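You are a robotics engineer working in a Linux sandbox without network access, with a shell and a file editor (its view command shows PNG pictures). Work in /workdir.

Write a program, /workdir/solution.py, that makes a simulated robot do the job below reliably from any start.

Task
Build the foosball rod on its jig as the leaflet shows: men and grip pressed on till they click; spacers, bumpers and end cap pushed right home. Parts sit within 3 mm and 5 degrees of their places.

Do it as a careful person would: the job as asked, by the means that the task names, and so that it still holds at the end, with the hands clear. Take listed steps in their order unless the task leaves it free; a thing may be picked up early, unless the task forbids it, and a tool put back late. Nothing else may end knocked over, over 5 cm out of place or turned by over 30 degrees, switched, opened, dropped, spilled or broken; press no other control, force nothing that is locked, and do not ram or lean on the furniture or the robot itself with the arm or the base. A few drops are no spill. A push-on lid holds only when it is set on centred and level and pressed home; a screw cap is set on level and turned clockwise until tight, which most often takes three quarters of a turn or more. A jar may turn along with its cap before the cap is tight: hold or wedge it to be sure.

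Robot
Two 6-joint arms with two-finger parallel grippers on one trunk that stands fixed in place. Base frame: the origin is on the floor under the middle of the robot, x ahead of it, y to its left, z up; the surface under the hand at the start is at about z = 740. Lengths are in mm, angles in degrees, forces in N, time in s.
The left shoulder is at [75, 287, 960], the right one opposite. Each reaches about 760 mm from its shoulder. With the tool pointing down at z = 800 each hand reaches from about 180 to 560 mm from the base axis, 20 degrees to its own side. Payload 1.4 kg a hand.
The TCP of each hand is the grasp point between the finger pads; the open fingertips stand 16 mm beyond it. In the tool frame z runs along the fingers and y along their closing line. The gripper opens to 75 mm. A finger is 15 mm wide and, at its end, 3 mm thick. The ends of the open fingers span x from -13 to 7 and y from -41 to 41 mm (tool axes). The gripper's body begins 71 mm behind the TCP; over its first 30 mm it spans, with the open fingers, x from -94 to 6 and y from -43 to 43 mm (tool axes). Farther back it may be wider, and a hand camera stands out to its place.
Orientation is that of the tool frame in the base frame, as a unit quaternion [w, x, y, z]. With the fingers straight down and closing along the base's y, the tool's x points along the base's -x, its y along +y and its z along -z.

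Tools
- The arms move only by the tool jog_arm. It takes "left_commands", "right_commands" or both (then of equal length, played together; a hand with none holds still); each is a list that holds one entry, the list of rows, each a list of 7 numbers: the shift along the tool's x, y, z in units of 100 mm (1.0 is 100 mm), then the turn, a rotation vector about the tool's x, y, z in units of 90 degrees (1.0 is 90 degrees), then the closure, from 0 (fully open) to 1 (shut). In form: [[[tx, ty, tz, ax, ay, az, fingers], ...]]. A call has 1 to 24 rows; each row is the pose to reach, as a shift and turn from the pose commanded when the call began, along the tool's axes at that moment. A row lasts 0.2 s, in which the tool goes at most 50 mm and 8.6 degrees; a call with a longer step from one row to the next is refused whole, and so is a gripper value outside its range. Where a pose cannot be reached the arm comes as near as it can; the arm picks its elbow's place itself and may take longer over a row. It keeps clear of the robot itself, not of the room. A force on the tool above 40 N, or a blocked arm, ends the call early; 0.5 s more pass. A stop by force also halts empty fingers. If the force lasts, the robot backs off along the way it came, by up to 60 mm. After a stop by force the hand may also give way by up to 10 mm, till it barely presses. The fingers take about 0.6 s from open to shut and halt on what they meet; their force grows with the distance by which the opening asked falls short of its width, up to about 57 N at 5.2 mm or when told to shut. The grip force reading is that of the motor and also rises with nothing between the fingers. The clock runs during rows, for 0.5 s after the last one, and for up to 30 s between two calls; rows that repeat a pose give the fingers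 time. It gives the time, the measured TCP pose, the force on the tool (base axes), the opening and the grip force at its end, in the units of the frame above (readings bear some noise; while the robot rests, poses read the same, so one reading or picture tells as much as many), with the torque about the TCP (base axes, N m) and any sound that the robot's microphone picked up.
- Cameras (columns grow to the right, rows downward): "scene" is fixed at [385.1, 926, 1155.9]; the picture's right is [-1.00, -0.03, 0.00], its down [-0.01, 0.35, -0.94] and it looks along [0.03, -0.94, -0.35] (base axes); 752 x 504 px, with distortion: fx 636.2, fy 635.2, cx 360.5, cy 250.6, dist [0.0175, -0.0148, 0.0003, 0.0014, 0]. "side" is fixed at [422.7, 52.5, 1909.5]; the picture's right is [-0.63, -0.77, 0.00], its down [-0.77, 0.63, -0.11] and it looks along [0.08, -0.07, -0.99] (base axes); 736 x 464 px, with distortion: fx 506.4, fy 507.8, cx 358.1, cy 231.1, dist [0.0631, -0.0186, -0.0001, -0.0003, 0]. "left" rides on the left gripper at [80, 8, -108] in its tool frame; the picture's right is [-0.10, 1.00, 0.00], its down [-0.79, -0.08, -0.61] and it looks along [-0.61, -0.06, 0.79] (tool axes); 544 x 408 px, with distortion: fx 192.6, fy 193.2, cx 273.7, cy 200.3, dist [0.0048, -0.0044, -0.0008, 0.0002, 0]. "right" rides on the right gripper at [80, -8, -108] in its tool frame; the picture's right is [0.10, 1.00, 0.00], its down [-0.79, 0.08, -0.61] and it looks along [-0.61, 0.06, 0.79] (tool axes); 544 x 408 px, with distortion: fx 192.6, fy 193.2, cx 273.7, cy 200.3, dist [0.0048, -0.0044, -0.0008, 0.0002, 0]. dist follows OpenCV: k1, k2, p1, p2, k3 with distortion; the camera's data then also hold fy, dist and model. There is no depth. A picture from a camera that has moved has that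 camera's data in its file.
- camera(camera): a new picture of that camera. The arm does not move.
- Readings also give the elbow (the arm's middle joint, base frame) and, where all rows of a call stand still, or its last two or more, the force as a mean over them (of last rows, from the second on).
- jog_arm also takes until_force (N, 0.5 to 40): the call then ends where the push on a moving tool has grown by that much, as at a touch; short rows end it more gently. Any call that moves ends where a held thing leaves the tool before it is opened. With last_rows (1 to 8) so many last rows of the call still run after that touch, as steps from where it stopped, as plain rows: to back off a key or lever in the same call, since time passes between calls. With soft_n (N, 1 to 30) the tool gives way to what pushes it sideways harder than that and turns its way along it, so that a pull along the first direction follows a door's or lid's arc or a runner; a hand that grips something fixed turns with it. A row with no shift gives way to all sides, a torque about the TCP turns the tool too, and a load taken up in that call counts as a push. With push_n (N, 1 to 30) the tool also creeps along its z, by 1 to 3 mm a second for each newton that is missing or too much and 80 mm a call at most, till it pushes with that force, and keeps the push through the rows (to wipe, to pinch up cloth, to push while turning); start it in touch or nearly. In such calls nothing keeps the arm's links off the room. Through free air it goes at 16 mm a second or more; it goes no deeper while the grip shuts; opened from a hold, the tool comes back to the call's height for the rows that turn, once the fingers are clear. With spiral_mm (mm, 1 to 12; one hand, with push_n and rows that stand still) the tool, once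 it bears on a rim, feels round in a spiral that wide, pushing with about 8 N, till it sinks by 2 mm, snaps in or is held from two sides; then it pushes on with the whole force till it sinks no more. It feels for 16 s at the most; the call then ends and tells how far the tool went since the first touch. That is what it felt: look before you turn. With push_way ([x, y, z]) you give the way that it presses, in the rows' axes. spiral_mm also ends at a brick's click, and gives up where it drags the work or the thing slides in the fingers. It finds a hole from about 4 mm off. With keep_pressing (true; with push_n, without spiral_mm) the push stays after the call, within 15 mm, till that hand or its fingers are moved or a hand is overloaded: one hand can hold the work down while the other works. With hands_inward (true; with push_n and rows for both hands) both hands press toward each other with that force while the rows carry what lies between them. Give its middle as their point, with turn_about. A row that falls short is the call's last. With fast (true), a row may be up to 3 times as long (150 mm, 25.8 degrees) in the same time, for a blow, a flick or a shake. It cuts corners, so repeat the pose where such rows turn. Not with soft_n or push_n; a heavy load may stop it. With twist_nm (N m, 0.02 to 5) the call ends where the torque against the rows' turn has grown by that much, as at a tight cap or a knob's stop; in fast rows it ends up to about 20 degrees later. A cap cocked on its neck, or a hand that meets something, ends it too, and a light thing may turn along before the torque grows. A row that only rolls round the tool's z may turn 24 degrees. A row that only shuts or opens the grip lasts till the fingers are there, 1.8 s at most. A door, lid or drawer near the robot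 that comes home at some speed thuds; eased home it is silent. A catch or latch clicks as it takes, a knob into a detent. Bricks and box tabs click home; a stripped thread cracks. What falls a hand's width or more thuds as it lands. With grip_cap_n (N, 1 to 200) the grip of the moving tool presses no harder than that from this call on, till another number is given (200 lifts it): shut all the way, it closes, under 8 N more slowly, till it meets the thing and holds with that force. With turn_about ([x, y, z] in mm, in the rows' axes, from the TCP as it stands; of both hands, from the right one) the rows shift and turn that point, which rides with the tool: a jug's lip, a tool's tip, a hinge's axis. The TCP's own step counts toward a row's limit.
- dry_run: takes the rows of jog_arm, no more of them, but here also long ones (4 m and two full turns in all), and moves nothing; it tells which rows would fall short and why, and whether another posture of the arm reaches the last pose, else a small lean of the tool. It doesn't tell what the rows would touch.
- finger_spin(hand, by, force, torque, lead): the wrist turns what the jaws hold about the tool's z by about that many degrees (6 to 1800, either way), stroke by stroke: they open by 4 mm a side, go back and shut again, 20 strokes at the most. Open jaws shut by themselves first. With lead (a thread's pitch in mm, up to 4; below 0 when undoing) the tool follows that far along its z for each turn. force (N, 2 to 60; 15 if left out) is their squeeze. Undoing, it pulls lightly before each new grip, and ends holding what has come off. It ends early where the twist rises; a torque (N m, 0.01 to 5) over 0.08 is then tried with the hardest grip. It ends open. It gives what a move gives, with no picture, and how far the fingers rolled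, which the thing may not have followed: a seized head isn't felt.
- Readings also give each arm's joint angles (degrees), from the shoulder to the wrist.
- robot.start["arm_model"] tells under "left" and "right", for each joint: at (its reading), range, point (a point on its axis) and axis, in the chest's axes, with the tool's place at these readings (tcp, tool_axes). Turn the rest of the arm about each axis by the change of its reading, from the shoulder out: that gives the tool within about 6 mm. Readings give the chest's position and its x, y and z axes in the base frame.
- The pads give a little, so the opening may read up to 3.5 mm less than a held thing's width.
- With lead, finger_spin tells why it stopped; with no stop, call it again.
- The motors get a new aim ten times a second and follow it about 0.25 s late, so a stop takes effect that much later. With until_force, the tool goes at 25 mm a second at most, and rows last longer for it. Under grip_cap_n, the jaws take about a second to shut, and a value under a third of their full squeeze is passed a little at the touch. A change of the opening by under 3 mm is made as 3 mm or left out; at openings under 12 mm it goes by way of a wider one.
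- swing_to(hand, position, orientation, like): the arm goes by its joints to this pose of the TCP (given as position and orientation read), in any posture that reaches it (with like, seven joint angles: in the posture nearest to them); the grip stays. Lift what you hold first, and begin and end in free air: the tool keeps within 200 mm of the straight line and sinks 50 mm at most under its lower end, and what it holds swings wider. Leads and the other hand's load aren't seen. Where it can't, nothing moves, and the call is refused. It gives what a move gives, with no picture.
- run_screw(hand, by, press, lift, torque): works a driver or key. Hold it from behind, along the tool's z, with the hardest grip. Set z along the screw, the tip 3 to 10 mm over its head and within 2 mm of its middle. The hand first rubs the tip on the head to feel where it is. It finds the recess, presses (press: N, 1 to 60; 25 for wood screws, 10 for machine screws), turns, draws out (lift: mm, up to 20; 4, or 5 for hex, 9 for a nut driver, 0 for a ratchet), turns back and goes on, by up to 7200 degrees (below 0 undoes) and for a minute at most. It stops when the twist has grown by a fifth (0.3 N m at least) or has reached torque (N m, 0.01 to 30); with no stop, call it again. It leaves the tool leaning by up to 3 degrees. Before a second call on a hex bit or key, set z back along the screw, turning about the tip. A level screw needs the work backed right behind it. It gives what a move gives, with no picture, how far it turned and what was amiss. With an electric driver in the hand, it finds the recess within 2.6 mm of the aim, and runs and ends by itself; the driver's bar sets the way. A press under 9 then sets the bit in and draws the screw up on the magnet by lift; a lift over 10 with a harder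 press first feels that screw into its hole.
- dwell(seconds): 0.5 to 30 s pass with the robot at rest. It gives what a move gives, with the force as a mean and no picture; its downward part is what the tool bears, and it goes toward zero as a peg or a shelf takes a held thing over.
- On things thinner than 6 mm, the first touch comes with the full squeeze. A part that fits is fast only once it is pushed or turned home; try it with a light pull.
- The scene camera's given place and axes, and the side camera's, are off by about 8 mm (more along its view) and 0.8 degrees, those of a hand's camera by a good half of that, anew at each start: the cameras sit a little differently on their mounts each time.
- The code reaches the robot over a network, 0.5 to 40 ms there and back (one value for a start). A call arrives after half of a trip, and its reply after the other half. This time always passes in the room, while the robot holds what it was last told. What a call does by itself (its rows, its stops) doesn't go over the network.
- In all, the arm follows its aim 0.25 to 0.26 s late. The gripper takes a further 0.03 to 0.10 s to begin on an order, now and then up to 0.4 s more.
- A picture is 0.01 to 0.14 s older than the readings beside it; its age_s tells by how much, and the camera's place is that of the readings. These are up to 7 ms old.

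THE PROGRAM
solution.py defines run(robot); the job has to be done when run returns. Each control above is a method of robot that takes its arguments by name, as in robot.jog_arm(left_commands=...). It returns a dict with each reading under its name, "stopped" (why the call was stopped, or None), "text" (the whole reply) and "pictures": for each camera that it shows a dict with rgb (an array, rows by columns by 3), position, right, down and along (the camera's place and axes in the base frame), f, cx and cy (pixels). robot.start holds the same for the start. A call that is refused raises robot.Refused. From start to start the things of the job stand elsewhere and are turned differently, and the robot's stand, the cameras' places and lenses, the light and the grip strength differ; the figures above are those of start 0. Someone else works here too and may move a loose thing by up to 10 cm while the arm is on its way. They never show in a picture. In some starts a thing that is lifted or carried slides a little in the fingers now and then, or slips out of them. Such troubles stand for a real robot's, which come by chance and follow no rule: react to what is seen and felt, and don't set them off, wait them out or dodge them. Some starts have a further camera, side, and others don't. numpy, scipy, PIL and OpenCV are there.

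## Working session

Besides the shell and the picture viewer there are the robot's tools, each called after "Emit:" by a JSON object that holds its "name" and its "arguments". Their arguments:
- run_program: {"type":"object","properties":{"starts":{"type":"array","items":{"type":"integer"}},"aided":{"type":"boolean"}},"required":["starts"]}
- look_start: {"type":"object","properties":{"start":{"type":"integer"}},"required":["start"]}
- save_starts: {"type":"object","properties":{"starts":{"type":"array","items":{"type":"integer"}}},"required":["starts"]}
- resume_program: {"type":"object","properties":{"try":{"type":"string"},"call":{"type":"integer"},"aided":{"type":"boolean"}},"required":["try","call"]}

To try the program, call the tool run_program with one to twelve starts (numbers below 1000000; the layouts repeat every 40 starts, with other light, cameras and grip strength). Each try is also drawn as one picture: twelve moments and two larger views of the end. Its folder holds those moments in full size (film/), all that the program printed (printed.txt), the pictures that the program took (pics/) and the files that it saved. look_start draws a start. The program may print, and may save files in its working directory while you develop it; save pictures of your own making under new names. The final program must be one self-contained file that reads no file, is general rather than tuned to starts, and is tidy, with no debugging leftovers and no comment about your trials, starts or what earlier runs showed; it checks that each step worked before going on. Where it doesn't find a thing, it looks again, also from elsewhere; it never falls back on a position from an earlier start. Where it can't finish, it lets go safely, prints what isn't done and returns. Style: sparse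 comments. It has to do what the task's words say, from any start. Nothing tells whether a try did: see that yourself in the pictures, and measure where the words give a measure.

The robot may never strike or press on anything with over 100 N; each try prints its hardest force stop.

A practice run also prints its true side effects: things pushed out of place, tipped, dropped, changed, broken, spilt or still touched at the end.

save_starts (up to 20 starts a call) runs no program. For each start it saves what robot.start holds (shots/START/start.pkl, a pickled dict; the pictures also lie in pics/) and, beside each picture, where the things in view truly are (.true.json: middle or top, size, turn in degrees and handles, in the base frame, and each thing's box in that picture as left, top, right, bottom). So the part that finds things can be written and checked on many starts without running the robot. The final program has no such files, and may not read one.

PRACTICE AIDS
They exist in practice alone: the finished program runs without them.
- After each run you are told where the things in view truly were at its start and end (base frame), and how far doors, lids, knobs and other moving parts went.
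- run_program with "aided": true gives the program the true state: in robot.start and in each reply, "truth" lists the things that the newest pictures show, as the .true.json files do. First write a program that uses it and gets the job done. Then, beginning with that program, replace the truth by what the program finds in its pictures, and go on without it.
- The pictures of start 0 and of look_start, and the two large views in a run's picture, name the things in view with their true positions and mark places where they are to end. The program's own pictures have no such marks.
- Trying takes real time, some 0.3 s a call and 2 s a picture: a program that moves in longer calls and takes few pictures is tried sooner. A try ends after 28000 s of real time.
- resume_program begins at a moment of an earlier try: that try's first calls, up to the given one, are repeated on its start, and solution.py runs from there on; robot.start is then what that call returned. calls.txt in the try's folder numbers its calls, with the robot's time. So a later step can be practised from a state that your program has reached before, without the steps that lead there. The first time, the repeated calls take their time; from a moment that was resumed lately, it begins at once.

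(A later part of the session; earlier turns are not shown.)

```bash
cd /workdir; cat src/h_steps.py
```

```text
# ---------------------------------------------------------------- the steps

SEATS = pose(np.c_[0 * NESTS, NESTS, 0 * NESTS + AXIS])
ROD_SEAT = pose([0, 0, AXIS])
ROLLS = np.arange(-10, 66, 5.0)
PUSH = {"spacer": 6, "bumper": 14, "cap": 17, "grip": 30}
FLEX = 0.47  # mm a newton by which the readings run ahead of a tool that pushes


class Job(Cell):

    # -------- laying a thing where it can be taken better

    def shell_spots(self, thing):
        """Free places on the table, with the shell level or else aslant, and the cost of fitting it from each."""
        G, middle = GRASPS[thing.kind], MIDDLES[thing.kind]
        relief = Relief([*self.bodies([thing]), (ROD, ROD_SEAT)])
        x, y, yaw = grid((-150, -135, -120, -80), np.arange(-440, 441, 20), (0, -20, 20, -45, 45, -75, 75, -110, 110, -145, 145, 180)).T
        spots = pose(np.c_[x, y, 0 * x + 7 - middle[2]], rz(yaw))
        feet = carry(spots, np.r_[thing.shape.hull[::3], thing.shape.middles])
        free = (relief.clearance(feet * [1, 1, 0], 8) > -0.5) & (feet[..., 0].min(1) > TABLE_EDGE + 18)
        spots, yaw, tools = spots[free], yaw[free], G.tools[G.final & (G.openings > 40)]
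        seats = SEATS[self.free_seats(thing.kind) or [2]]
        onward = np.min([(access(a, spots[:, None] @ tools, relief, 44) + access(a, seats[:, None] @ tools, BARE, 38).min(0)).min(1)
                         for a in self.arms], 0)
        cost = np.minimum(onward, 6) + np.abs(yaw) / 200 + norm(place(spots) - place(thing.pose), axis=1) / 2000
        order = np.argsort(cost)
        best = np.r_[order[:200], order[200::5]]
        options = [(spots[best], cost[best])]
        for roll, pitch in ((0, 0), (45, 0), (-45, 0), *((0, s * a) for a in (12, 25, 40, 55, 70) for s in (1, -1))):
            M = spots[best[::2]] @ twist(np.r_[ORIGIN, roll, pitch, 0], [HEAD if pitch > 0 else FOOT, 0, middle[2]])
            lift = 4 - carry(M, thing.shape.hull)[..., 2].min(1)
            options.append((shifted(M, np.outer(lift, EZ)), cost[best[::2]] + 2 + abs(roll + pitch) / 30))
        return [np.concatenate(column) for column in zip(*options)]

    def tube_spots(self, thing, in_hand, s):
        """Ways to stand the tube in a free cradle, or to lay it on the table, on that side."""
        relief, shape = self.relief(thing), thing.shape
        yaw, lean = grid((-90, 0, 90), np.arange(-40, 53, 15 if abs(in_hand[1, 2]) > 0.7 else 2)).T
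        R = rz(yaw) @ ry(-lean) @ DOWN @ pose(R=in_hand)
        slope = np.degrees(np.arcsin(np.abs(R[:, 2, 2]).clip(0, 1)))
        askew = np.minimum(slope, 90 - slope)
        rests = -carry(R, shape.hull)[..., 2].min(1)
        heights = np.maximum(rests, 1 - carry(R @ inv(in_hand), finger_points(40))[..., 2].min(1))
        # Laid on its side, it may roll.
        costs = 1 + 0.5 * (slope < 45) + askew / 8 + (heights - rests) / 3
        some, options = np.flatnonzero((askew < 2) | (lean % 10 == 0)), []
        for x, y in grid((-165, -135), np.arange(-60, 320, 40) * s):
            if relief.clearance(np.array([[x, y, 0]]), int(shape.half) + 30) > -0.5:
                options += [(shifted(R[k], [x, y, heights[k]]), costs[k] - y * s / 1000) for k in some]
        for x, y, z in [CRADLES[kind] for kind in (("spacer", "bumper") if shape.bore else (thing.kind,))]:
            if relief.clearance(np.array([[x, y * s, 18]]), 18) > -0.5:
                options += [(shifted(M, [x, y * s, z]), 0) for M in R[(slope < 2) & (np.abs(R[:, 1, 2]) > 0.9)]]
        return np.array([M for M, _ in options]).reshape(-1, 4, 4), np.array([cost for _, cost in options])

    def best_spot(self, arm, thing, in_hand, s, relief, spots=None):
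        """Where to put the thing, held like that, and the cost."""
        spots, cost = self.tube_spots(thing, in_hand, s) if thing.kind in TUBES else spots or self.shell_spots(thing)
        if not len(spots):
            return None, np.inf
        cost = cost + access(arm, spots @ inv(in_hand), relief, 40)
        return spots[cost.argmin()], cost.min()

    def restage(self, thing, s=1):
        G, relief, options = GRASPS[thing.kind], self.relief(thing), []
        spots = None if thing.kind in TUBES else self.shell_spots(thing)
        for arm in self.arms:
            picks = self.picks(arm, thing)
            for k in np.argsort(picks)[:min(80, np.isfinite(picks).sum())]:
                if all(picks[k] < cost - 0.5 for cost, _, _ in options):
                    in_hand = as_gripped(thing.kind, inv(G.tools[k]))
                    options.append((picks[k] + self.best_spot(arm, thing, in_hand, s, relief, spots)[1], arm, k))
        cost, arm, k = min(options, key=lambda o: o[0], default=(np.inf, None, None))
        if not np.isfinite(cost):
            return self.shove(thing)
        print(f"restage {thing.kind} at {place(thing.pose).round()} {arm.name} grasp {k} cost {cost:.1f}")  #D
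        self.pick(arm, thing, G.tools[k], G.openings[k])
        self.set_aside(arm, s)

    def shoves(self, thing):
        """Ways to push the thing over the table, best first: cost, point, direction and length."""
        G, relief, floor, options = GRASPS[thing.kind], self.relief(thing), self.relief(thing, self.rod), []
        edges = carry(thing.pose, thing.shape.points) - thing.middle
        for heading, aside, length in itertools.product(range(0, 360, 30), (0, -25, 25), (25, 50, 75)):
            way, across = rz(heading)[:3, :2].T
            met = edges[np.abs(edges @ across - aside) < 3] @ way
            if not len(met):
                continue
            point = thing.middle * [1, 1, 0] + way * met.min() + across * aside
            poses = pushed(thing.pose, thing.middle, point, way, length)
            swept = carry(poses, thing.shape.hull)
            if floor.clearance(swept, 0).min() > -2 and swept[-1, :, 0].min() > TABLE_EDGE + 25 and np.abs(swept[-1, :, 1]).max() < 585:
                cost = min((access(arm, poses[-1] @ G.tools, relief, G.openings) + G.costs).min() for arm in self.arms)
                rolling = norm(np.cross(way, thing.pose[:3, 2])) * (thing.kind in TUBES and abs(thing.pose[2, 2]) < 0.7)
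                options.append((min(cost, 9 + way[0]) + length / 80 + 2 * rolling, point, way, length))
        return sorted(options, key=lambda o: o[0])

    def shove(self, thing):
        """Pushes a thing that the jaws can't get at, with the shut fingertips, toward where they can."""
        around, relief = self.relief(), self.relief(thing)
        lean, yaw, roll = grid(np.arange(0, 64, 6), np.arange(-90, 91, 15), np.arange(0, 360, 45)).T
        tips = rz(yaw) @ ry(-lean) @ DOWN @ rz(roll) @ pose([-0.4, 0, -16])
        tips = shifted(tips, np.outer(thing.middle[2] / 2 - 2 - carry(tips, finger_points(0))[..., 2].min(1), EZ))
        for _, point, way, length in self.shoves(thing):
            options = []
            for arm, room in itertools.product(self.arms, (7, 15, 25)):
                starts, ends = shifted(tips, point - way * room), shifted(tips, point + way * length)
                costs = access(arm, starts, around, 0) + lean / 60 + room / 20
                for k in np.argsort(costs)[:min(8, np.isfinite(costs).sum())]:
                    turns = norm(gap(tips, tips[k])[:, 3:], axis=1)
                    onward = access(arm, ends[turns < 25], relief, 0) + turns[turns < 25] / 40
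                    options.append((costs[k] + onward.min(), arm, starts[k], ends[turns < 25][onward.argmin()]))
            cost, arm, start, end = min(options, key=lambda o: o[0], default=[np.inf] * 4)
            if cost < 6:
                break
        else:
            self.lose(thing, "lies where it can't be taken")
        print(f"shove {thing.kind} at {place(thing.pose).round()} {point.round()} {way.round(1)} {length} {arm.name} {gap(end, start).round()} {cost:.1f}")  #D
        if "plan" in dir(self): return self.plan(thing, pushed(thing.pose, thing.middle, point, way, length)[-1])  #D
        self.travel(arm, shifted(start, EZ * 30), 0)
        self.look(arm)
        settle({arm: start}, 1.5, 3)
        arm.slide(end, 4)
        arm.stay()
        arm.slide(shifted(arm.goal, EZ * 35 - way * 10), 8)
        self.things.remove(thing)
        self.setbacks += 1
        self.take_stock()

    def set_aside(self, arm, s):
        """Puts the held thing down in the best place, or if there is none, back where it was taken."""
        spot, cost = self.best_spot(arm, arm.held, arm.in_hand, s, self.relief(arm.held))
        if not np.isfinite(cost):
            spot = arm.source @ arm.in_hand
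            spot = shifted(spot, EZ * max(0, -carry(spot, arm.held.shape.hull)[:, 2].min()))
            self.setbacks += 1
        print("    stage at", place(spot), rotvec(spot).round(), cost)  #D
        self.put_down(arm, spot)

    # -------- shells

    def free_seats(self, kind):
        taken = [t.pose[1, 3] for t in self.things if t.kind == kind and t.fitted]
        return [j for j, y in enumerate(NESTS) if all(abs(y - other) > 50 for other in taken)]

    def fit_shell(self, kind):
        """Fits the shell that costs least, or else lays one where it can be taken for fitting."""
        G, free, shells = GRASPS[kind], self.free_seats(kind), self.loose(kind)
        if not shells:
            raise Trouble(f"a {NAMES[kind]} wasn't found")
        picks = {(t, arm): self.picks(arm, t) for t in shells for arm in self.arms}
        fits = {arm: np.where(G.final, access(arm, SEATS[free][:, None] @ G.tools, BARE, 38), np.inf) for arm in self.arms}
        table = np.array([np.min([(picks[t, arm] + fits[arm]).min(1) for arm in self.arms], 0) for t in shells])
        rows, columns = linear_sum_assignment(np.minimum(table, 4))
        i, j = min(zip(rows, columns), key=lambda pair: table[pair])
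        if table[i, j] >= 4:
            return self.restage(min(shells, key=lambda t: min(picks[t, arm].min() for arm in self.arms)))
        thing = shells[i]
        arm = min(self.arms, key=lambda a: (picks[thing, a] + fits[a][j]).min())
        k = (picks[thing, arm] + fits[arm][j]).argmin()
        print(f"{kind} at {place(thing.pose)[:2].round()} {angle(*thing.pose[:2, 0]):.0f} {arm.name} grasp {k} -> {free[j]}")  #D
        self.pick(arm, thing, G.tools[k], G.openings[k])
        self.seat_shell(arm, SEATS[free[j]])

    def seat_shell(self, arm, seat):
        thing, plain = arm.held, arm.held.kind == "plain"
        self.travel(arm, shifted(seat @ inv(arm.in_hand), EZ * 22))
        self.look(arm, SLIP)
        out, across, bias = arm.outward, np.cross(EZ, arm.outward), 0.0
        for attempt in range(4):
            if not np.isfinite(access(arm, (seat @ inv(arm.in_hand))[None], BARE, 38)[0]):
                raise Trouble(f"the {NAMES[thing.kind]} sits badly in the hand")
            # A soft arm that bears down creeps outward, so the shell starts short of its place and is swept over it.
            start = shifted(seat, across * bias - out * (1.5 + 0.7 * attempt))
            self.hover(arm, shifted(start, EZ * (7 if plain else 9)))
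            tool, t = start @ inv(arm.in_hand), np.arange(18)
            way = arm.way(tool, 2.5)
            wobble = np.outer(sin(t * 72) * np.minimum(t, 17 - t).clip(0, 2) * (1 + 0.2 * attempt), across)
            sweep = shifted(tool, np.outer(np.minimum(t / 15, 1) * (4.5 + attempt), out))
            arm.follow([*way, *sweep], np.outer(np.r_[np.zeros(len(way)), np.full(18, 1.5)], -EZ),
                       np.r_[np.zeros((len(way), 6)), arm.inch(wobble)])
            self.look(arm)
            miss = gap(thing.pose, seat)
            print("    down", miss.round(1), arm.force.round(1))  #D
            if in_nest(miss, 0) if plain else miss[2] < 2.6 + 0.5 * attempt and self.snap(arm):
                break
            bias = np.clip(bias - 0.6 * miss[:3] @ across, -3, 3)
        else:
            raise Trouble(f"the {NAMES[thing.kind]} doesn't go home")
        self.let_go(arm)
        thing.fitted, thing.pose = not plain, seat
        view = self.look(arm)
        if plain:
            self.refind(thing, view, spread(1.5, 2))
            miss = gap(thing.pose, seat)
            print("    left at", miss.round(1))  #D
            if not in_nest(miss, 0.2 * self.leeway):
                raise Trouble("a plain shell isn't down in its nest")
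            thing.fitted, thing.pose = True, shifted(seat, miss[:3].clip(-0.8, 0.8) * [1, 1, 0])

    def hover(self, arm, goal):
        """Brings the held shell to the goal, by sight."""
        arm.slide(goal @ inv(arm.in_hand), 6)
        for _ in range(3):
            settle({arm: goal @ inv(arm.in_hand)}, (0.7, 0.7, 2.5), 4)
            self.look(arm)
            print("    over", gap(arm.held.pose, goal).round(1))  #D
            if norm(gap(arm.held.pose, goal)[:2]) < 1:
                return

    def snap(self, arm):
        """Presses in harder and harder strokes, partly along the fingers to spare the wrist, till the halves click."""
        way = arm.goal[:3, 2] * [0.5, 0.5, 0] - EZ
        for peak in (19, 25, 31):
            stroke = np.r_[np.arange(2.5, peak, 2.5), [peak] * 4, np.arange(peak - 6, 1, -6), 1, 1]
            reply = arm.follow([arm.goal] * len(stroke), np.outer(stroke, way))
            print("    press", peak, arm.force.round(1))  #D
            self.still_held(arm)
            if clicked(reply) or reply["stopped"]:
                break
        return clicked(reply)

    # -------- the rod

    def rod_grasp(self, arm):
        y, lean, tilt, side = grid(np.r_[180, 330:450:20], np.arange(0, 76, 5), (-30, -15, 0, 15), (1, -1)).T
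        grasps = pose(np.outer(y * arm.s, EY), ry(-lean) @ rz(90 * arm.s * side) @ DOWN @ ry(tilt)) @ pose([0, 0, -3])
        relief = Relief([(JIG, np.eye(4)), *(t.body for t in self.things)])
        cost = sum(access(arm, M @ grasps, relief, 34) for M in (self.rod.pose, ROD_SEAT))
        cost += (lean + np.abs(tilt)) / 60 + 0.4 * (y > 180) + np.where(side < 0, 0.3, 0.6 * (y > 340))
        print("rod grasp", arm.name, [v[cost.argmin()] for v in (y, lean, tilt, side, cost)])  #D
        if not np.isfinite(cost.min()):
            raise Trouble("the rod is out of reach")
        return grasps[cost.argmin()]

    def spot_rod(self, views, slack):
        """Sees where the rod is: across by its edges, along by its pins or men. Returns how far that is from its seat."""
        rod, free = self.rod, 0.6 if self.laden else 0.01
        fit = Fit(views, [rod.body], place(rod.pose), spread((0.6, free, 0.6), (0.12, free, 0.12)) * slack ** 2, self.bodies([rod]))
        for far in (10, 25) if fit.score < 0.27 else ():
            wide = spread((far, far * free, 3), (0.6, 6 * free, far / 5))
            fit = max(fit, Fit(views, [rod.body], place(rod.pose), wide, self.bodies([rod])), key=lambda f: f.score - 0.08 * (f is not fit))
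        rod.pose, rod.score = fit.move @ rod.pose, fit.score
        slide, roll, score = find_pins(views, rod.pose)
        if score > 0.38 and not self.laden:
            rod.pose = rod.pose @ pose(slide * EY, ry(roll * (abs(roll) > 35)))
< truncated lines 249-344 >

    def check_seat(self):
        """Sees from near by whether the rod, with all that is fixed on it, lies in its place."""
        rod = self.rod
        rod.fitted, rod.pose = False, shifted(ROD_SEAT, EZ * 0.5)
        if not self.free_seats("striped"):
            bodies = [(ROD, ROD_SEAT), *(t.body for t in self.things if t.fitted)]
            rod.shape = Shape([(carry(inv(ROD_SEAT) @ M, part), material) for shape, M in bodies
                               for part, material in zip(shape.parts, shape.material)])
        miss = self.spot_rod([view for arm in self.arms for view in self.views_of(arm, (0, 150 * arm.s, AXIS), 170)], 3)
        if rod.score < 0.25 or not rod_is_in(miss, 0 if self.laden else 2 + 0.2 * self.leeway):
            raise Trouble("the rod isn't down in its place")
        rod.fitted, rod.shape, rod.pose = True, ROD, shifted(ROD_SEAT, EY * miss[1].clip(-0.8, 0.8))
        self.checked = len(self.undone()) == 1

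    def release_rod(self):
        for arm in self.arms:
            arm.stay()
            arm.held, arm.load = None, 0
        move({arm: arm.goal for arm in self.arms})
        grip(self.arms, 34)
        move({arm: arm.goal @ pose([0, 0, -35]) for arm in self.arms}, 8)

    # -------- rings, cap and grip

    def threading(self, arm, kind, in_hand, start):
        """The best roll of the hand about the rod for taking a tube, held like that, on from start, and the cost."""
        ys = np.array([start, HOMES[kind] if goes_home(kind, in_hand) else ROD_END - 45])
        tools = on_rod(arm.s, ys[:, None], ROLLS) @ inv(in_hand)
        cost = access(arm, tools, BARE, 36).sum(0) + np.abs(ROLLS) / 60
        cost += np.maximum(min(PUSH[kind], 26) - arm.strength(tools[1], EY), 0) / 4
        return ROLLS[cost.argmin()], cost.min()

    def fit_tube(self, kind, arm):
        """Puts a tube on that arm's end of the rod, or else lays it where it can be taken for that."""
        G, s = GRASPS[kind], arm.s
        thing = min(self.loose(kind), key=lambda t: norm(place(t.pose) - [-100, 400 * s, 0]) - 300 * t.threaded(s), default=None)
        if thing is None:
            raise Trouble(f"a {NAMES[kind]} wasn't found")
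        if thing.threaded(s):
            y = abs(thing.pose[1, 3])
            options = [(*self.threading(arm, kind, inv(G.tools[k]), y), k) for k in range(0, len(G.tools), 96)
                       if G.final[k] and goes_home(kind, inv(G.tools[k]))]
            roll, _, k = min(options, key=lambda o: o[1] + G.costs[o[2]] / 2)
            thing.pose = on_rod(s, y, roll)
            self.take(arm, thing, G.tools[k], G.openings[k])
        else:
            picks = np.where(G.final, self.picks(arm, thing), np.inf)
            start = ROD_END + thing.shape.half + 25
            options = [(*self.threading(arm, kind, as_gripped(kind, inv(G.tools[k])), start), k) for k in np.argsort(picks)[:24]]
            roll, cost, k = min(options, key=lambda o: o[1] + picks[o[2]])
            if cost + picks[k] > 6:
                return self.restage(thing, s)
            print(f"{kind} at {place(thing.pose).round()} {thing.pose[:3, 2].round(2)} {arm.name} grasp {k} cost {cost:.1f}")  #D
            # The rod's end alone doesn't tell its distance, so the hand first sights the jig from there.
            self.travel(arm, shifted(on_rod(s, start - 195, roll), EZ * 55) @ inv(as_gripped(kind, inv(G.tools[k]))), G.openings[k])
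            shot = arm.view(), arm.q, arm.width
            self.pick(arm, thing, G.tools[k], G.openings[k])
            arm.locate(*shot, self.bodies(self.loose()), [])
            roll = self.thread(arm)
        home = goes_home(kind, arm.in_hand)
        done = self.drive(arm, HOMES[kind] if home else ROD_END - 40, home)
        y = max(s * carry(arm.tool, place(arm.in_hand))[1], HOMES[kind])
        if thing.shape.bore and y > ROD_END - 10:
            arm.slide(shifted(arm.goal, s * EY * 45), 6)
            raise Trouble(f"the {NAMES[kind]} sticks on the rod's end")
        self.let_go(arm, -s * EY * 0.6)
        thing.pose = on_rod(s, y, roll)
        self.refind(thing, self.look(arm), spread((0.5, 4, 0.5), 1))
        y = s * thing.pose[1, 3]
        print("    left at", place(thing.pose).round(1), done)  #D
        thing.fitted = done and abs(y - HOMES[kind] + 1) < 3.4 + 0.3 * self.leeway
        thing.pose = on_rod(s, y, 0)
        self.setbacks += home and not thing.fitted

    def line_up(self, arm, goal):
        """Brings the held tube's mouth to where it is at the goal. Returns the tool's pose for that, and the mouth in the hand."""
        thing, front = arm.held, EZ * arm.held.shape.half
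        for _ in range(3):
            settle({arm: goal @ inv(arm.in_hand)}, (0.7, 1.5, 0.7), 3, carry(arm.in_hand, front))
            self.look(arm)
            miss = carry(thing.pose, front) - carry(goal, front)
            print("    before", miss.round(1), thing.pose[:3, 2].round(2))  #D
            if norm(miss[::2]) < 0.9:
                break
        return goal @ inv(arm.in_hand), carry(arm.in_hand, front)

    def tap(self, arm, touching):
        """Sets the held tube's mouth on the rod's end, as in that pose, and works it on. Returns where it bore if it didn't go."""
        thing, s, t = arm.held, arm.s, np.arange(16)
        tool, mouth = self.line_up(arm, touching @ pose([0, 0, -4]))
        print("    TRUE", place(thing.pose), true_of(arm, thing.kind, place(thing.pose)))  #D
        for stage in range(3):
            landed = (t > 4) | (stage > 0)
            shifts = np.c_[1.5 * sin(t * 72) * landed, 1.5 * sin(t * 96) * landed, np.where(landed, 10, 2 * t + 2)]
            forces = np.interp(16 * stage + t, (10, 15, 31, 47), (0, 2.5, 5.5, 9)).clip(0, PUSH[thing.kind] - 2.5)
            arm.follow([tool] * 16, np.outer(forces, -s * EY), arm.inch(shifts @ touching[:3, :3].T, mouth))
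            self.still_held(arm)
            depth = ROD_END - s * carry(arm.tool, mouth)[1] - FLEX * max(s * arm.force[1], 0)
            print("    enter", forces[-1], round(depth, 1), arm.force, arm.width, true_of(arm, thing.kind, place(thing.pose)))  #D
            if depth > min(thing.shape.half + 5, 13):
                arm.stay()
                return None
            if stage == 0:
                bore = carry(arm.tool, mouth)
                print("    bore", carry(inv(on_rod(s, ROD_END, 0)), bore).round(1), carry(inv(touching), bore).round(1))  #D
        arm.follow([tool, *arm.way(shifted(tool, s * EY * (4 + depth)), 4)], s * EY * depth / 4)
        return bore

    def approach(self, arm):
        """Brings the held tube before the rod's end. Returns the hand's roll and the tube's pose when it touches."""
        thing = arm.held
        roll, cost = self.threading(arm, thing.kind, arm.in_hand, ROD_END + thing.shape.half + 25)
        if abs(arm.in_hand[1, 2]) > 0.7 or not np.isfinite(cost):
            raise Trouble(f"the {NAMES[thing.kind]} sits badly in the hand")
        touching = on_rod(arm.s, ROD_END + thing.shape.half, roll)
        self.travel(arm, touching @ pose([0, 0, -22]) @ inv(arm.in_hand))
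        return roll, touching

    def thread(self, arm):
        """Feels the held tube onto the rod's end, each time where that is now likeliest to be. Returns the hand's roll."""
        thing, planned, doubt = arm.held, None, 0
        spots = grid(np.arange(-7, 7.1, 0.5), np.arange(-4, 4.1, 0.5))
        for _ in range(12):
            if planned is None or norm(gap(arm.in_hand, planned)) > 8:
                (roll, touching), planned = self.approach(arm), arm.in_hand
                hope, drift = 1 / (1 + norm((spots - [0.5, 0]) / [4, 3], axis=1) ** 2) ** 3, np.zeros(2)
            else:
                aim = spots[hope.argmax()]
                print("TAP", aim, drift.round(1))  #D
                bore = self.tap(arm, touching @ pose([*(aim - drift), 0]))
                if bore is None:
                    print("RESULT", carry(inv(touching), carry(arm.tool @ arm.in_hand, EZ * thing.shape.half)).round(1), True)  #D
                    return roll
                bore = carry(inv(touching), bore)[:2]
                hope *= 1 - 0.9 * np.exp(-0.5 * (norm(spots - bore, axis=1) / 1.3) ** 2)
                drift = np.clip(drift + 0.5 * (bore - aim), -3, 3)
            view = self.look(arm, SLIP)
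            doubt += 0 if thing.shape.bore else min(self.backwardness(arm, view) - 0.01, 0.05)
            if doubt > 0.06:
                arm.in_hand = arm.taken = as_gripped(thing.kind, arm.in_hand @ rx(180))
                raise Trouble(f"the {NAMES[thing.kind]} is the wrong way round")
        raise Trouble(f"the {NAMES[thing.kind]} doesn't go on the rod")

    def drive(self, arm, end, firmly):
        """Pushes the held tube along the rod to the end, and firmly against it. Tells whether that went as it should."""
        kind, s, centre = arm.held.kind, arm.s, place(arm.in_hand)
        # The rod guides the tube, so the hand keeps its own line and holds a ring loosely enough to let it right itself.
        line, push, stroke = shifted(arm.tool, -EY * carry(arm.tool, centre)[1]), 0.0, 12
        squeeze = 10 if kind == "spacer" else SQUEEZE[kind]

        def left():
            return s * carry(arm.tool, centre)[1] - end + FLEX * max(s * arm.force[1], 0)

        for _ in range(45):
            # A ring that sticks on the way is cocked, and comes free when it is taken anew.
            before = left()
            most = min(9 if before > 15 and kind != "grip" else PUSH[kind], arm.strength(arm.tool, EY))
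            if before < (-12 if firmly else 5):
                break
            stroke = min(stroke, max(before, 5))
            goal = shifted(line, EY * (carry(arm.tool, centre)[1] - s * stroke))
            way = [*arm.way(goal, 8), *[goal] * (4 if push > 2 and before > 12 else 1)]
            t = np.arange(len(way))[::-1]
            wobble = np.c_[sin(t * 90), 0 * t, sin(t * 120)] * 2 * (push > 2 and before > 12)
            # Leaning down a little keeps the men in their nests.
            reply = arm.follow(way, -push * (s * EY + 0.1 * EZ), arm.inch(wobble, centre), grip_cap_n=max(squeeze, 2.2 * push))
            print("    drive", round(push, 1), round(stroke), round(left(), 1), gap(arm.tool, goal)[[0, 2, 3, 4, 5]].round(1), arm.force, arm.width, true_of(arm, kind, carry(arm.tool, centre)))  #D
            self.still_held(arm)
            if clicked(reply) or reply["stopped"]:
                break
            if before - left() > stroke / 2 and before > 6:
                push, stroke = min(max(s * arm.force[1] - 1, 0), most), min(2 * stroke, 45)
            elif push > most - 0.5:
                break
            elif kind == "grip" and before < 6 and push > most - 7:
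                # Where the wrist can't keep up enough force, it can still give a short jab.
                push = max(most, 22)
            else:
                push, stroke = min(push + 3, most), 8
        goal = shifted(line, EY * (carry(arm.tool, centre)[1] + s * FLEX * max(s * arm.force[1], 0)))
        arm.follow([goal] * 2, -s * EY * 2 * firmly)
        return firmly and (kind != "grip" or clicked(reply))

    # -------- the whole

    def steps(self):
        """The leaflet's steps, each as its name, a test of whether it is done, and a piece of work toward that."""
        def shells(kind):
            return f"the {kind} shells", lambda: not self.free_seats(kind), lambda: self.fit_shell(kind)

        def tube(kind, arm):
            return f"the {arm.name} {NAMES[kind]}", lambda: self.is_on(kind, arm), lambda: self.fit_tube(kind, arm)

        return [shells("plain"), ("the rod", lambda: self.rod.fitted, self.fit_rod), shells("striped"),
                *(tube(kind, arm) for kind in ("spacer", "bumper") for arm in self.arms), *(tube(ENDS[a.name], a) for a in self.arms),
                ("the last check", lambda: self.checked, self.check_seat)]

    def undone(self):
        return [(name, work) for name, done, work in self.steps() if not done()]

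    def back_off(self):
        """After a trouble: puts down what is held and lifts the hands."""
        if self.arms[0].held is self.rod:
            self.release_rod()
        for arm in self.arms:
            arm.stay()
            arm.follow([arm.goal] * 4)
            if arm.held and arm.width < 0.6 * arm.span:
                self.things.remove(arm.held)
                arm.held = None
            if arm.held:
                arm.held.pose = arm.tool @ arm.in_hand
                if arm.held.kind in TUBES and arm.held.threaded(arm.s):
                    self.let_go(arm)
                else:
                    self.set_aside(arm, arm.s)
            else:
                arm.grip(max(arm.opening, 40))
                arm.slide(shifted(arm.goal, upward(arm.goal) * 40))

    def finish(self):
        if self.undone():
            self.back_off()
        for arm in self.arms:
            self.park(arm)

    def build(self):
        self.survey()
        self.work()

    def work(self):
        upset, best = bool(self.missing()), 0
        for _ in range(80):
            if not self.undone():
                return
            checkpoint(self)  #D
            try:
                if upset:
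                    self.back_off()
                    if self.setbacks > 1 and self.rod.fitted and not self.free_seats("striped"):
                        self.check_seat()
                    self.take_stock()
                    upset = False
                self.undone()[0][1]()
            except (Trouble, self.robot.Refused) as trouble:
                print(f"Trouble with {self.undone()[0][0]}: {trouble}.")
                upset, self.setbacks = True, self.setbacks + 1
            count = sum(t.fitted for t in [self.rod, *self.things])
            if count > best:
                best, self.setbacks = count, 0
            if self.setbacks > 9:
                return


def clicked(reply):
    return any(line.startswith("heard") and ("snap" in line or "click" in line) for line in reply["text"].splitlines())


def in_nest(miss, slack):
    return norm(miss[:2]) < 4 and -2.5 < miss[2] < 1.6 + slack and norm(miss[3:5]) < 3.5 + slack and abs(miss[5]) < 4


def rod_is_in(miss, slack):
    x, y, z, tilt, roll, yaw = miss
    return max(abs(x) - 2.5, z + 4.2 * abs(tilt) - 2.3, 4.2 * abs(yaw) - 2.5) < slack and abs(y) < 3 and abs(roll) < 10


def goes_home(kind, in_hand):
    """Whether the hand, holding the tube like that, stays clear of the rod and the men all the way."""
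    return not SHAPES[kind].bore or -6 < angle(*in_hand[::2, 2]) < 26


def run(robot):
    job = Job(robot)
    for part in (job.build, job.finish):
        try:
            part()
        except (Trouble, robot.Refused) as trouble:
            print(f"Stopped: {trouble}.")
    checkpoint(job)  #D
    if job.undone():
        print("Not done:", ", ".join(name for name, _ in job.undone()))
```

```bash
cd /workdir; sed -n 245,348p src/h_steps.py
```

```text
        rod.pose, rod.score = fit.move @ rod.pose, fit.score
        slide, roll, score = find_pins(views, rod.pose)
        if score > 0.38 and not self.laden:
            rod.pose = rod.pose @ pose(slide * EY, ry(roll * (abs(roll) > 35)))
        print(f"    rod {fit.score:.2f} {fit.count} {fit.x.round(1)} pins {slide} {roll} {score:.2f} at {gap(rod.pose, ROD_SEAT).round(1)}")  #D
        return gap(rod.pose, ROD_SEAT)

    def look_at_rod(self, slack=1.0):
        views = [self.look(arm) for arm in self.arms]
        if self.arms[0].held:
            if min(arm.width for arm in self.arms) < 8:
                raise Trouble("the rod slipped out of a hand")
            poses = [arm.tool @ arm.taken for arm in self.arms]
            ys = [inv(arm.taken)[1, 3] for arm in self.arms]
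            a, b = (carry(M, EY * y) for M, y in zip(poses, ys))
            y, x = unit(a - b), unit(np.cross(a - b, poses[0][:3, 2] + poses[1][:3, 2]))
            self.rod.pose = pose((a + b - y * sum(ys)) / 2, np.c_[x, y, np.cross(x, y)])
        miss = self.spot_rod(views, slack)
        for arm in self.arms:
            arm.in_hand = inv(arm.tool) @ self.rod.pose
        return miss

    def holding(self, M):
        """The poses of both hands that put the rod at M."""
        return {arm: M @ inv(arm.in_hand) for arm in self.arms}

    def bear(self, load):
        for arm in self.arms:
            arm.load = load

    def fit_rod(self):
        for thing in self.loose():
            x, y, _ = carry(thing.pose, thing.shape.hull).T
            if x.min() < 22 and x.max() > -22 and np.abs(y).min() < ROD_END + 70 and not self.laden:
                return self.restage(thing, np.sign(y.mean()))
        grasps = {arm: self.rod_grasp(arm) for arm in self.arms}
        for arm, grasp in grasps.items():
            self.travel(arm, shifted(self.rod.pose @ grasp @ pose([0, 0, -25]), EZ * 25), 34)
        self.look_at_rod(2)
        move({arm: self.rod.pose @ grasp @ pose([0, 0, -22]) for arm, grasp in grasps.items()})
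        self.look_at_rod()
        goals = {arm: self.rod.pose @ grasp for arm, grasp in grasps.items()}
        move(goals, 6)
        settle(goals, 1.2, 3)
        grip(self.arms, 0)
        print("    gripped", [(a.width, a.force) for a in self.arms])  #D
        if not all(11 < arm.width < 20 for arm in self.arms):
            raise Trouble("the jaws missed the rod")
        for arm in self.arms:
            arm.held, arm.span = self.rod, arm.width
            arm.in_hand = arm.taken = inv(arm.tool) @ self.rod.pose
        self.carry_rod(ROD_SEAT)
        for roll in (0, 0) if self.laden else (0, 8, -8, 0, 16, -16):
            if self.seat_rod(ROD_SEAT @ ry(roll)):
                self.release_rod()
                return self.check_seat()
        if not self.laden:
            self.carry_rod(ROD_REST)
            self.lower_rod(ROD_REST)
        raise Trouble("the rod doesn't go home")

    def carry_rod(self, M):
        """Lifts the rod and brings it over M."""
        self.bear(3.5 if self.laden else 2.5)
        here, height = self.rod.pose, max(self.rod.pose[2, 3] + 20, 80 - 15 * self.laden)
        move(self.holding(shifted(here, EZ * (height - here[2, 3]))), 10)
        move(self.holding(shifted(M, EZ * (height - M[2, 3]))), 12)
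        self.look_at_rod(3)

    def lower_rod(self, M):
        """Brings the rod to just over M, by sight, and sets it down."""
        over = shifted(M, EZ * 10)
        self.bear(3.5 if self.laden else 2.5)
        move(self.holding(over), 6)
        for _ in range(3):
            settle(self.holding(over), (0.8, 1.2, 2), 3)
            self.look_at_rod()
            miss = gap(self.rod.pose, over)
            if abs(miss[0]) + 4.2 * abs(miss[5]) < 1.5 and abs(miss[1]) < 2:
                break
        move(self.holding(M), 2.5)
        self.bear(0.8)

    def seat_rod(self, seat):
        """Sets the rod down and draws it to and fro till its pins drop in. Tells whether they then hold it both ways."""
        self.lower_rod(seat)
        goals, t, ends = self.holding(seat), np.arange(24), []
        shake = np.outer(1.5 * sin(t * 75), EX)
        for k in range(5):
            pull = np.outer(np.interp(t, (0, 21), (-0.5 * (k > 0), 1)) * 3.3 * (-1) ** k, EY)
            play({arm: arm.orders([M] * 24, pull) + arm.inch(shake) for arm, M in goals.items()})
            ends.append(np.mean([arm.tool[1, 3] - M[1, 3] for arm, M in goals.items()]))
            print("    drawn", round(ends[-1], 1), [(gap(a.tool, M)[:3].round(1), a.force) for a, M in goals.items()])  #D
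            caught = k > 0 and abs(ends[-1] - ends[-2]) < 12.5 and abs(ends[-1] + ends[-2]) < 18
            if caught:
                break
        middle = shifted(seat, EY * np.mean(ends[-2:]) * caught)
        play({arm: arm.orders([M] * 6, np.outer(np.linspace(1, 0, 6), pull[-1])) for arm, M in self.holding(middle).items()})
        self.rod.pose = seat
        return caught

    def check_seat(self):
        """Sees from near by whether the rod, with all that is fixed on it, lies in its place."""
        rod = self.rod
```

```bash
cd /workdir; cat src/g_job.py
```

```text
# ---------------------------------------------------------------- seeing, moving and handling

SLIP = spread((3, 0.5, 4), (1, 10, 1))
NAMES = {"plain": "plain shell", "striped": "striped shell", "spacer": "spacer", "bumper": "bumper", "cap": "end cap", "grip": "grip"}
SQUEEZE = {"spacer": 30, "bumper": 12, "cap": 12, "grip": 25}


class Cell:
    """The two arms, what is known of the things, and the skills that all steps share."""

    def __init__(self, robot):
        self.robot, self.arms = robot, [Arm(robot, name) for name in SIDE]
        self.things, self.rod = [], Thing("rod", ROD_REST)
        self.setbacks, self.checked, self.rng = 0, False, np.random.default_rng(0)

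    @property
    def laden(self):
        """Whether the rod's shape stands for the men and all else on it, as it does while they are out of place."""
        return self.rod.shape is not ROD

    @property
    def leeway(self):
        """Grows with setbacks, so that a picture that is read a little wrongly doesn't hold up the job for good."""
        return min(self.setbacks, 6)

    def loose(self, kind=None):
        return [t for t in self.things if not t.fitted and kind in (None, t.kind)]

    def bodies(self, but=()):
        things, held = self.loose() if self.laden else self.things, [arm.held for arm in self.arms]
        return [(JIG, np.eye(4)), *(t.body for t in [self.rod, *things] if t not in but and t not in held)]

    def relief(self, *but):
        return Relief(self.bodies(but))

    def picks(self, arm, thing):
        """The cost of each grasp on the thing, shuffled a little after setbacks so that others get a turn."""
        G, neighbours = GRASPS[thing.kind], [t for t in self.loose() if t is not thing and norm(t.middle - thing.middle) < 130]
        tools, whim = thing.pose @ G.tools, self.rng.random(len(G.costs)) * 0.25 * min(self.setbacks, 4)
        cost = access(arm, tools, self.relief(thing), G.openings) + G.costs + whim
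        caught = sum((bycatch(tools, G.openings, t) for t in neighbours), 0 * whim)
        return cost + caught - caught[np.isfinite(cost)].min(initial=6)

    # -------- seeing

    def held_shape(self, arm):
        thing = arm.held
        if thing.kind in TUBES and thing.shape.material[0] == BLACK and abs(arm.taken[1, 2]) < 0.7:
            return tube_shape(*TUBES[thing.kind], squash=min(1, arm.width / 2 / thing.shape.radius))
        return thing.shape

    def check_hold(self, arm, view, wide):
        """Sees how the held thing sits: near where it was taken, or else within the wide prior."""
        thing, shape, jig = arm.held, self.held_shape(arm), [(JIG, inv(arm.tool))]
        narrow = spread((0.5, 0.2, 1.3), (0.3, 2, 0.3)) if thing.kind in TUBES else spread((1.2, 0.5, 1.2), (1, 3, 1))
        view.pose, view.hand = arm.mount, hand_bodies(np.eye(4), arm.width)

        def trial(M, cov, doubt, seek=True, share=1):
            fit = Fit([view], [(shape, M)], PIVOT, cov * share, jig, most=500, seek=seek)
            return fit.score - doubt * (1 + share * fit.surprise ** 2 / 5), fit, M

        trials = [trial(arm.taken, narrow, 0, False), trial(arm.in_hand, narrow, 0.02, False), trial(arm.taken, narrow, 0.03)]
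        if wide is not None or max(t[0] for t in trials) < 0.3:
            trials += [trial(arm.in_hand, SLIP if wide is None else wide, 0.09, share=share) for share in (0.25, 1)]
        _, fit, M = max(trials, key=lambda t: t[0])
        print(f"    in hand {[t[1] for t in trials].index(fit)} {fit.score:.2f} {fit.count} {fit.x.round(1)}", *(f"{t[1].score:.2f}" for t in trials))  #D
        thing.score = fit.score
        if fit.score > 0.3:
            arm.in_hand = fit.move @ M
            if fit is not trials[0][1] or fit.surprise > 2.5:
                arm.taken = arm.in_hand

    def look(self, arm, wide=None):
        """Takes a picture, and from it how the held thing sits and where the hand is."""
        view = arm.view()
        if arm.held and arm.held is not self.rod:
            self.still_held(arm)
            self.check_hold(arm, view, wide)
        loose = self.loose() + [self.rod] * (self.rod.pose is not ROD_REST and not self.rod.fitted)
        arm.locate(view, arm.q, arm.width, self.bodies(loose), [t.body for t in loose if t is not arm.held])
        if arm.held and arm.held is not self.rod:
            arm.held.pose = arm.tool @ arm.in_hand
        return view

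    def backwardness(self, arm, view):
        """How much better the held cap or grip suits the view with its chamfered, closed end leading."""
        shape, M = self.held_shape(arm), arm.held.pose
        ahead, back = (Fit([view], [(shape, P)], place(M), spread(1, 2), most=500).score for P in (M, M @ rx(180)))
        print(f"    backward {back - ahead:.2f}")  #D
        return back - ahead

    def still_held(self, arm):
        if arm.held and arm.width < 0.6 * arm.span:
            thing, arm.held = arm.held, None
            self.lose(thing, "slipped out of the hand")

    def lose(self, thing, why):
        self.things.remove(thing)
        raise Trouble(f"the {NAMES[thing.kind]} {why}")

    def refind(self, thing, view, slack):
        fit = best_fit([view], [thing.body], thing.middle, slack, self.bodies([thing]))
        print(f"    refind {fit.score:.2f} {fit.count} {fit.x.round(1)}")  #D
        if fit.count < 12:
            return
        if fit.score < 0.24:
            self.lose(thing, "isn't where it was expected")
        thing.pose = fit.move @ thing.pose
        if thing.kind in TUBES and thing.pose[2, 3] < 38:
            thing.pose = at_rest(thing.kind, thing.pose)

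    def survey(self):
        """Finds the jig, how each arm errs, and the loose parts."""
        jig = find_jig(View(self.robot.start["pictures"]["scene"]))
        print("jig", place(jig).round())  #D
        views = []
        for arm in self.arms:
            arm.base = inv(jig)
            arm.stay()
        for arm in self.arms:
            shots = []
            for y, opening in ((110, 75), (290, 30), (440, 55)):
                self.travel(arm, viewpoint(arm, np.array([-105, y * arm.s, 0]), 320, self.relief()), opening)
                shots.append((arm.view(), arm.q, arm.width))
                arm.find_fingers(shots[-1][0], arm.width)
            print("mount", gap(arm.mount, arm.told_mount).round(1))  #D
            arm.lock_on(shots, self.bodies())
            views += [shot[0] for shot in shots]
        self.list_parts(views)

    def missing(self):
        kinds = ["plain", "striped"] * 5 + ["spacer", "bumper"] * 2 + ["cap", "grip"]
        for thing in self.things:
            if thing.kind in kinds:
                kinds.remove(thing.kind)
        return kinds

    def views_of(self, arm, point, distance, yaws=(0, -30, 30)):
        """A picture of that place, or none if the camera can't get there."""
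        M = viewpoint(arm, np.array(point, float), distance, self.relief(), yaws)
        if M is None:
            return []
        self.travel(arm, M, 75)
        return [self.look(arm)]

    def list_parts(self, views, lenient=False):
        """Keeps the things that the views show in their places and finds the rest, the doubtful ones from near by."""
        for thing in self.loose() if self.rod.fitted or self.laden else self.things[:]:
            best = best_views(views, carry(thing.pose, thing.shape.hull))
            fit = Fit(best, [thing.body], thing.middle, spread(1, 1), self.bodies([thing]), most=200, seek=False)
            if fit.score < 0.35:
                print(f"   gone {thing.kind} {place(thing.pose).round()} {fit.score:.2f}")  #D
                self.things.remove(thing)
        for arm in self.arms if self.rod.fitted else []:
            kind = next((kind for kind in ("spacer", "bumper", ENDS[arm.name]) if not self.is_on(kind, arm)), None)
            if kind in self.missing():
                near = [view for y in (300, 420) for view in self.views_of(arm, (0, y * arm.s, AXIS), 170)]
                self.things += filter(None, [find_threaded(kind, arm.s, near, self.bodies())])
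        doubtful = [t for t in self.add_missing(views, lenient) if t.kind in TUBES or t.score < 0.53 or not t.flat]
        spots = np.array([t.middle for t in doubtful])
        while len(spots):
            near = norm(spots - spots[0], axis=1) < 105
            point, spots = spots[near].mean(0), spots[~near]
            for yaw in (-80, 0, 80):
                views += self.views_of(self.arms[int(point[1] < 0)], point, 190, np.array([1, 0.6]) * yaw * np.sign(point[1]))
        if doubtful:
            self.things = [t for t in self.things if t not in doubtful]
            self.add_missing(views, lenient)
        print("missing", self.missing())  #D

    def add_missing(self, views, lenient):
        count = len(self.things)
        self.things += find_shells(self.missing(), views, self.bodies())
        self.things += find_tubes(self.missing(), views, self.bodies(), lenient)
        return self.things[count:]

    def is_on(self, kind, arm):
        return any(t.kind == kind and t.fitted and t.threaded(arm.s) for t in self.things)

    def take_stock(self):
        """Looks over the loose parts anew, and from more places while some are missing."""
        views = []
        for k, (x, distance, ys) in enumerate([(-105, 320, (110, 290, 440)), (20, 260, (80, 260, 430)), (-150, 220, (70, 230, 390, 520))]):
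            for arm, y in itertools.product(self.arms, ys):
                views += self.views_of(arm, (x, y * arm.s, 0), distance)
            self.list_parts(views, lenient=k == 2)
            if not self.missing():
                return

    # -------- moving

    def park(self, arm):
        home = arm.base @ pose([270, 390 * arm.s, 960], DOWN)
        if norm(place(home) - place(arm.goal)) > 30:
            arm.trim = np.zeros(6)
            arm.follow(route(arm, home, self.relief()))

    def travel(self, arm, M, opening=None):
        for other in self.arms:
            if other is not arm and arm.s * (M[1, 3] - other.goal[1, 3]) < 330:
                self.park(other)
        path = route(arm, M, self.relief())
        if opening is not None:
            arm.opening = opening
        arm.trim = np.zeros(6)
        if arm.follow(path)["stopped"]:
            self.still_held(arm)
            raise Trouble("the hand was stopped on its way")
        print("    travel", gap(arm.tool, M).round(1))  #D
        # A miss in free air tells how far the robot's commanded pose has strayed from the one kept here.
        share = 1 if norm(gap(arm.tool, M) * [1, 1, 1, 3, 3, 3]) > 9 else 0.3
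        arm.aim = links(joints(arm.aim, arm.s)[0] + (arm.q - arm.asked) * share, arm.s)[-1]

    def take(self, arm, thing, grasp, opening):
        """Comes down on the thing, watching it, and shuts the jaws."""
        slack = spread((3, 3, 1), 6) if thing.kind in TUBES else spread((3, 3, 0.7), (1, 1, 3)) if thing.flat else spread((3, 3, 2), 3)
        if thing.kind in TUBES and thing.threaded(arm.s):
            slack = spread((0.3, 3, 0.3), 0.3)
        tool = thing.pose @ grasp
        up = upward(tool)
        self.travel(arm, shifted(tool @ pose([0, 0, -25]), up * 35), opening)
        self.refind(thing, self.look(arm), slack)
        arm.slide(shifted(thing.pose @ grasp, up * 18), 20)
        self.refind(thing, self.look(arm), slack / 2)
        tool = thing.pose @ grasp
        settle({arm: shifted(tool, up * 18)}, (1.2, 1.2, 4), 2)
        arm.slide(tool, 6)
        settle({arm: tool}, (1.5, 2, 1.5), 2)
        arm.shut(SQUEEZE.get(thing.kind, 200))
        print("    gripped", arm.width, 0, gap(arm.tool, tool).round(1))  #D
        if arm.width < 6:
            self.lose(thing, "wasn't between the jaws")
        arm.held, arm.source, arm.trim, M = thing, tool, np.zeros(6), inv(arm.tool) @ thing.pose
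        if thing.kind in ("spacer", "bumper") and arm.width < 2 * thing.shape.half + 1:
            M = pose(place(M), rx(90))
        arm.in_hand = arm.taken = as_gripped(thing.kind, M)

    def pick(self, arm, thing, grasp, opening):
        self.take(arm, thing, grasp, opening)
        arm.slide(shifted(arm.goal, EZ * 30))
        if thing.kind in TUBES:
            self.look(arm, spread((2, 1, 2), (2, 6, 2)))
            return
        skew = angle(np.abs(grasp[1:3, 1]).max(), abs(grasp[0, 1]))
        self.look(arm, spread((2 + skew / 10, 1 + skew / 20, 2), (2, 6, 2 + skew * 0.4)))
        if thing.score < 0.3:
            arm.slide(shifted(arm.goal, -EZ * 30), 6)
            self.lose(self.let_go(arm), "can't be made out in the hand")

    def let_go(self, arm, force=None):
        """Opens the jaws, at rest or leaning on with a slight force, and draws the hand away."""
        thing = arm.held
        thing.pose = arm.tool @ arm.in_hand
        if force is None:
            arm.stay()
        arm.follow([arm.goal] * 2, ORIGIN if force is None else force)
        wide = 2 * thing.shape.radius if thing.kind in TUBES and abs(arm.in_hand[1, 2]) < 0.7 else arm.width
        arm.grip(wide + 9)
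        arm.held, up = None, upward(arm.goal)
        arm.follow([*arm.way(shifted(arm.goal, up * 22), 7)[:-1], *[shifted(arm.goal @ pose([0, 0, -15]), up * 35)] * 2])
        return thing

    def put_down(self, arm, spot):
        self.travel(arm, shifted(spot @ inv(arm.in_hand), EZ * 20))
        self.look(arm, SLIP)
        if arm.held.kind in TUBES:
            settle({arm: shifted(spot @ inv(arm.in_hand), EZ * 12)}, (1.5, 1.5, 4), 2)
        arm.slide(shifted(spot @ inv(arm.in_hand), -EZ * 4), 6)
        thing, slack = self.let_go(arm), spread((3, 3, 1.5), (3, 3, 4))
        if thing.kind not in TUBES:
            thing.pose, slack = laid_flat(thing.kind, thing.pose), spread((4, 4, 0.7), (1, 1, 5))
        aslant = thing.kind not in TUBES and spot[2, 2] < cos(10)
        for view in self.views_of(arm, thing.middle, 200) if aslant else [self.look(arm)]:
            self.refind(thing, view, slack * (1 + 3 * aslant))
```

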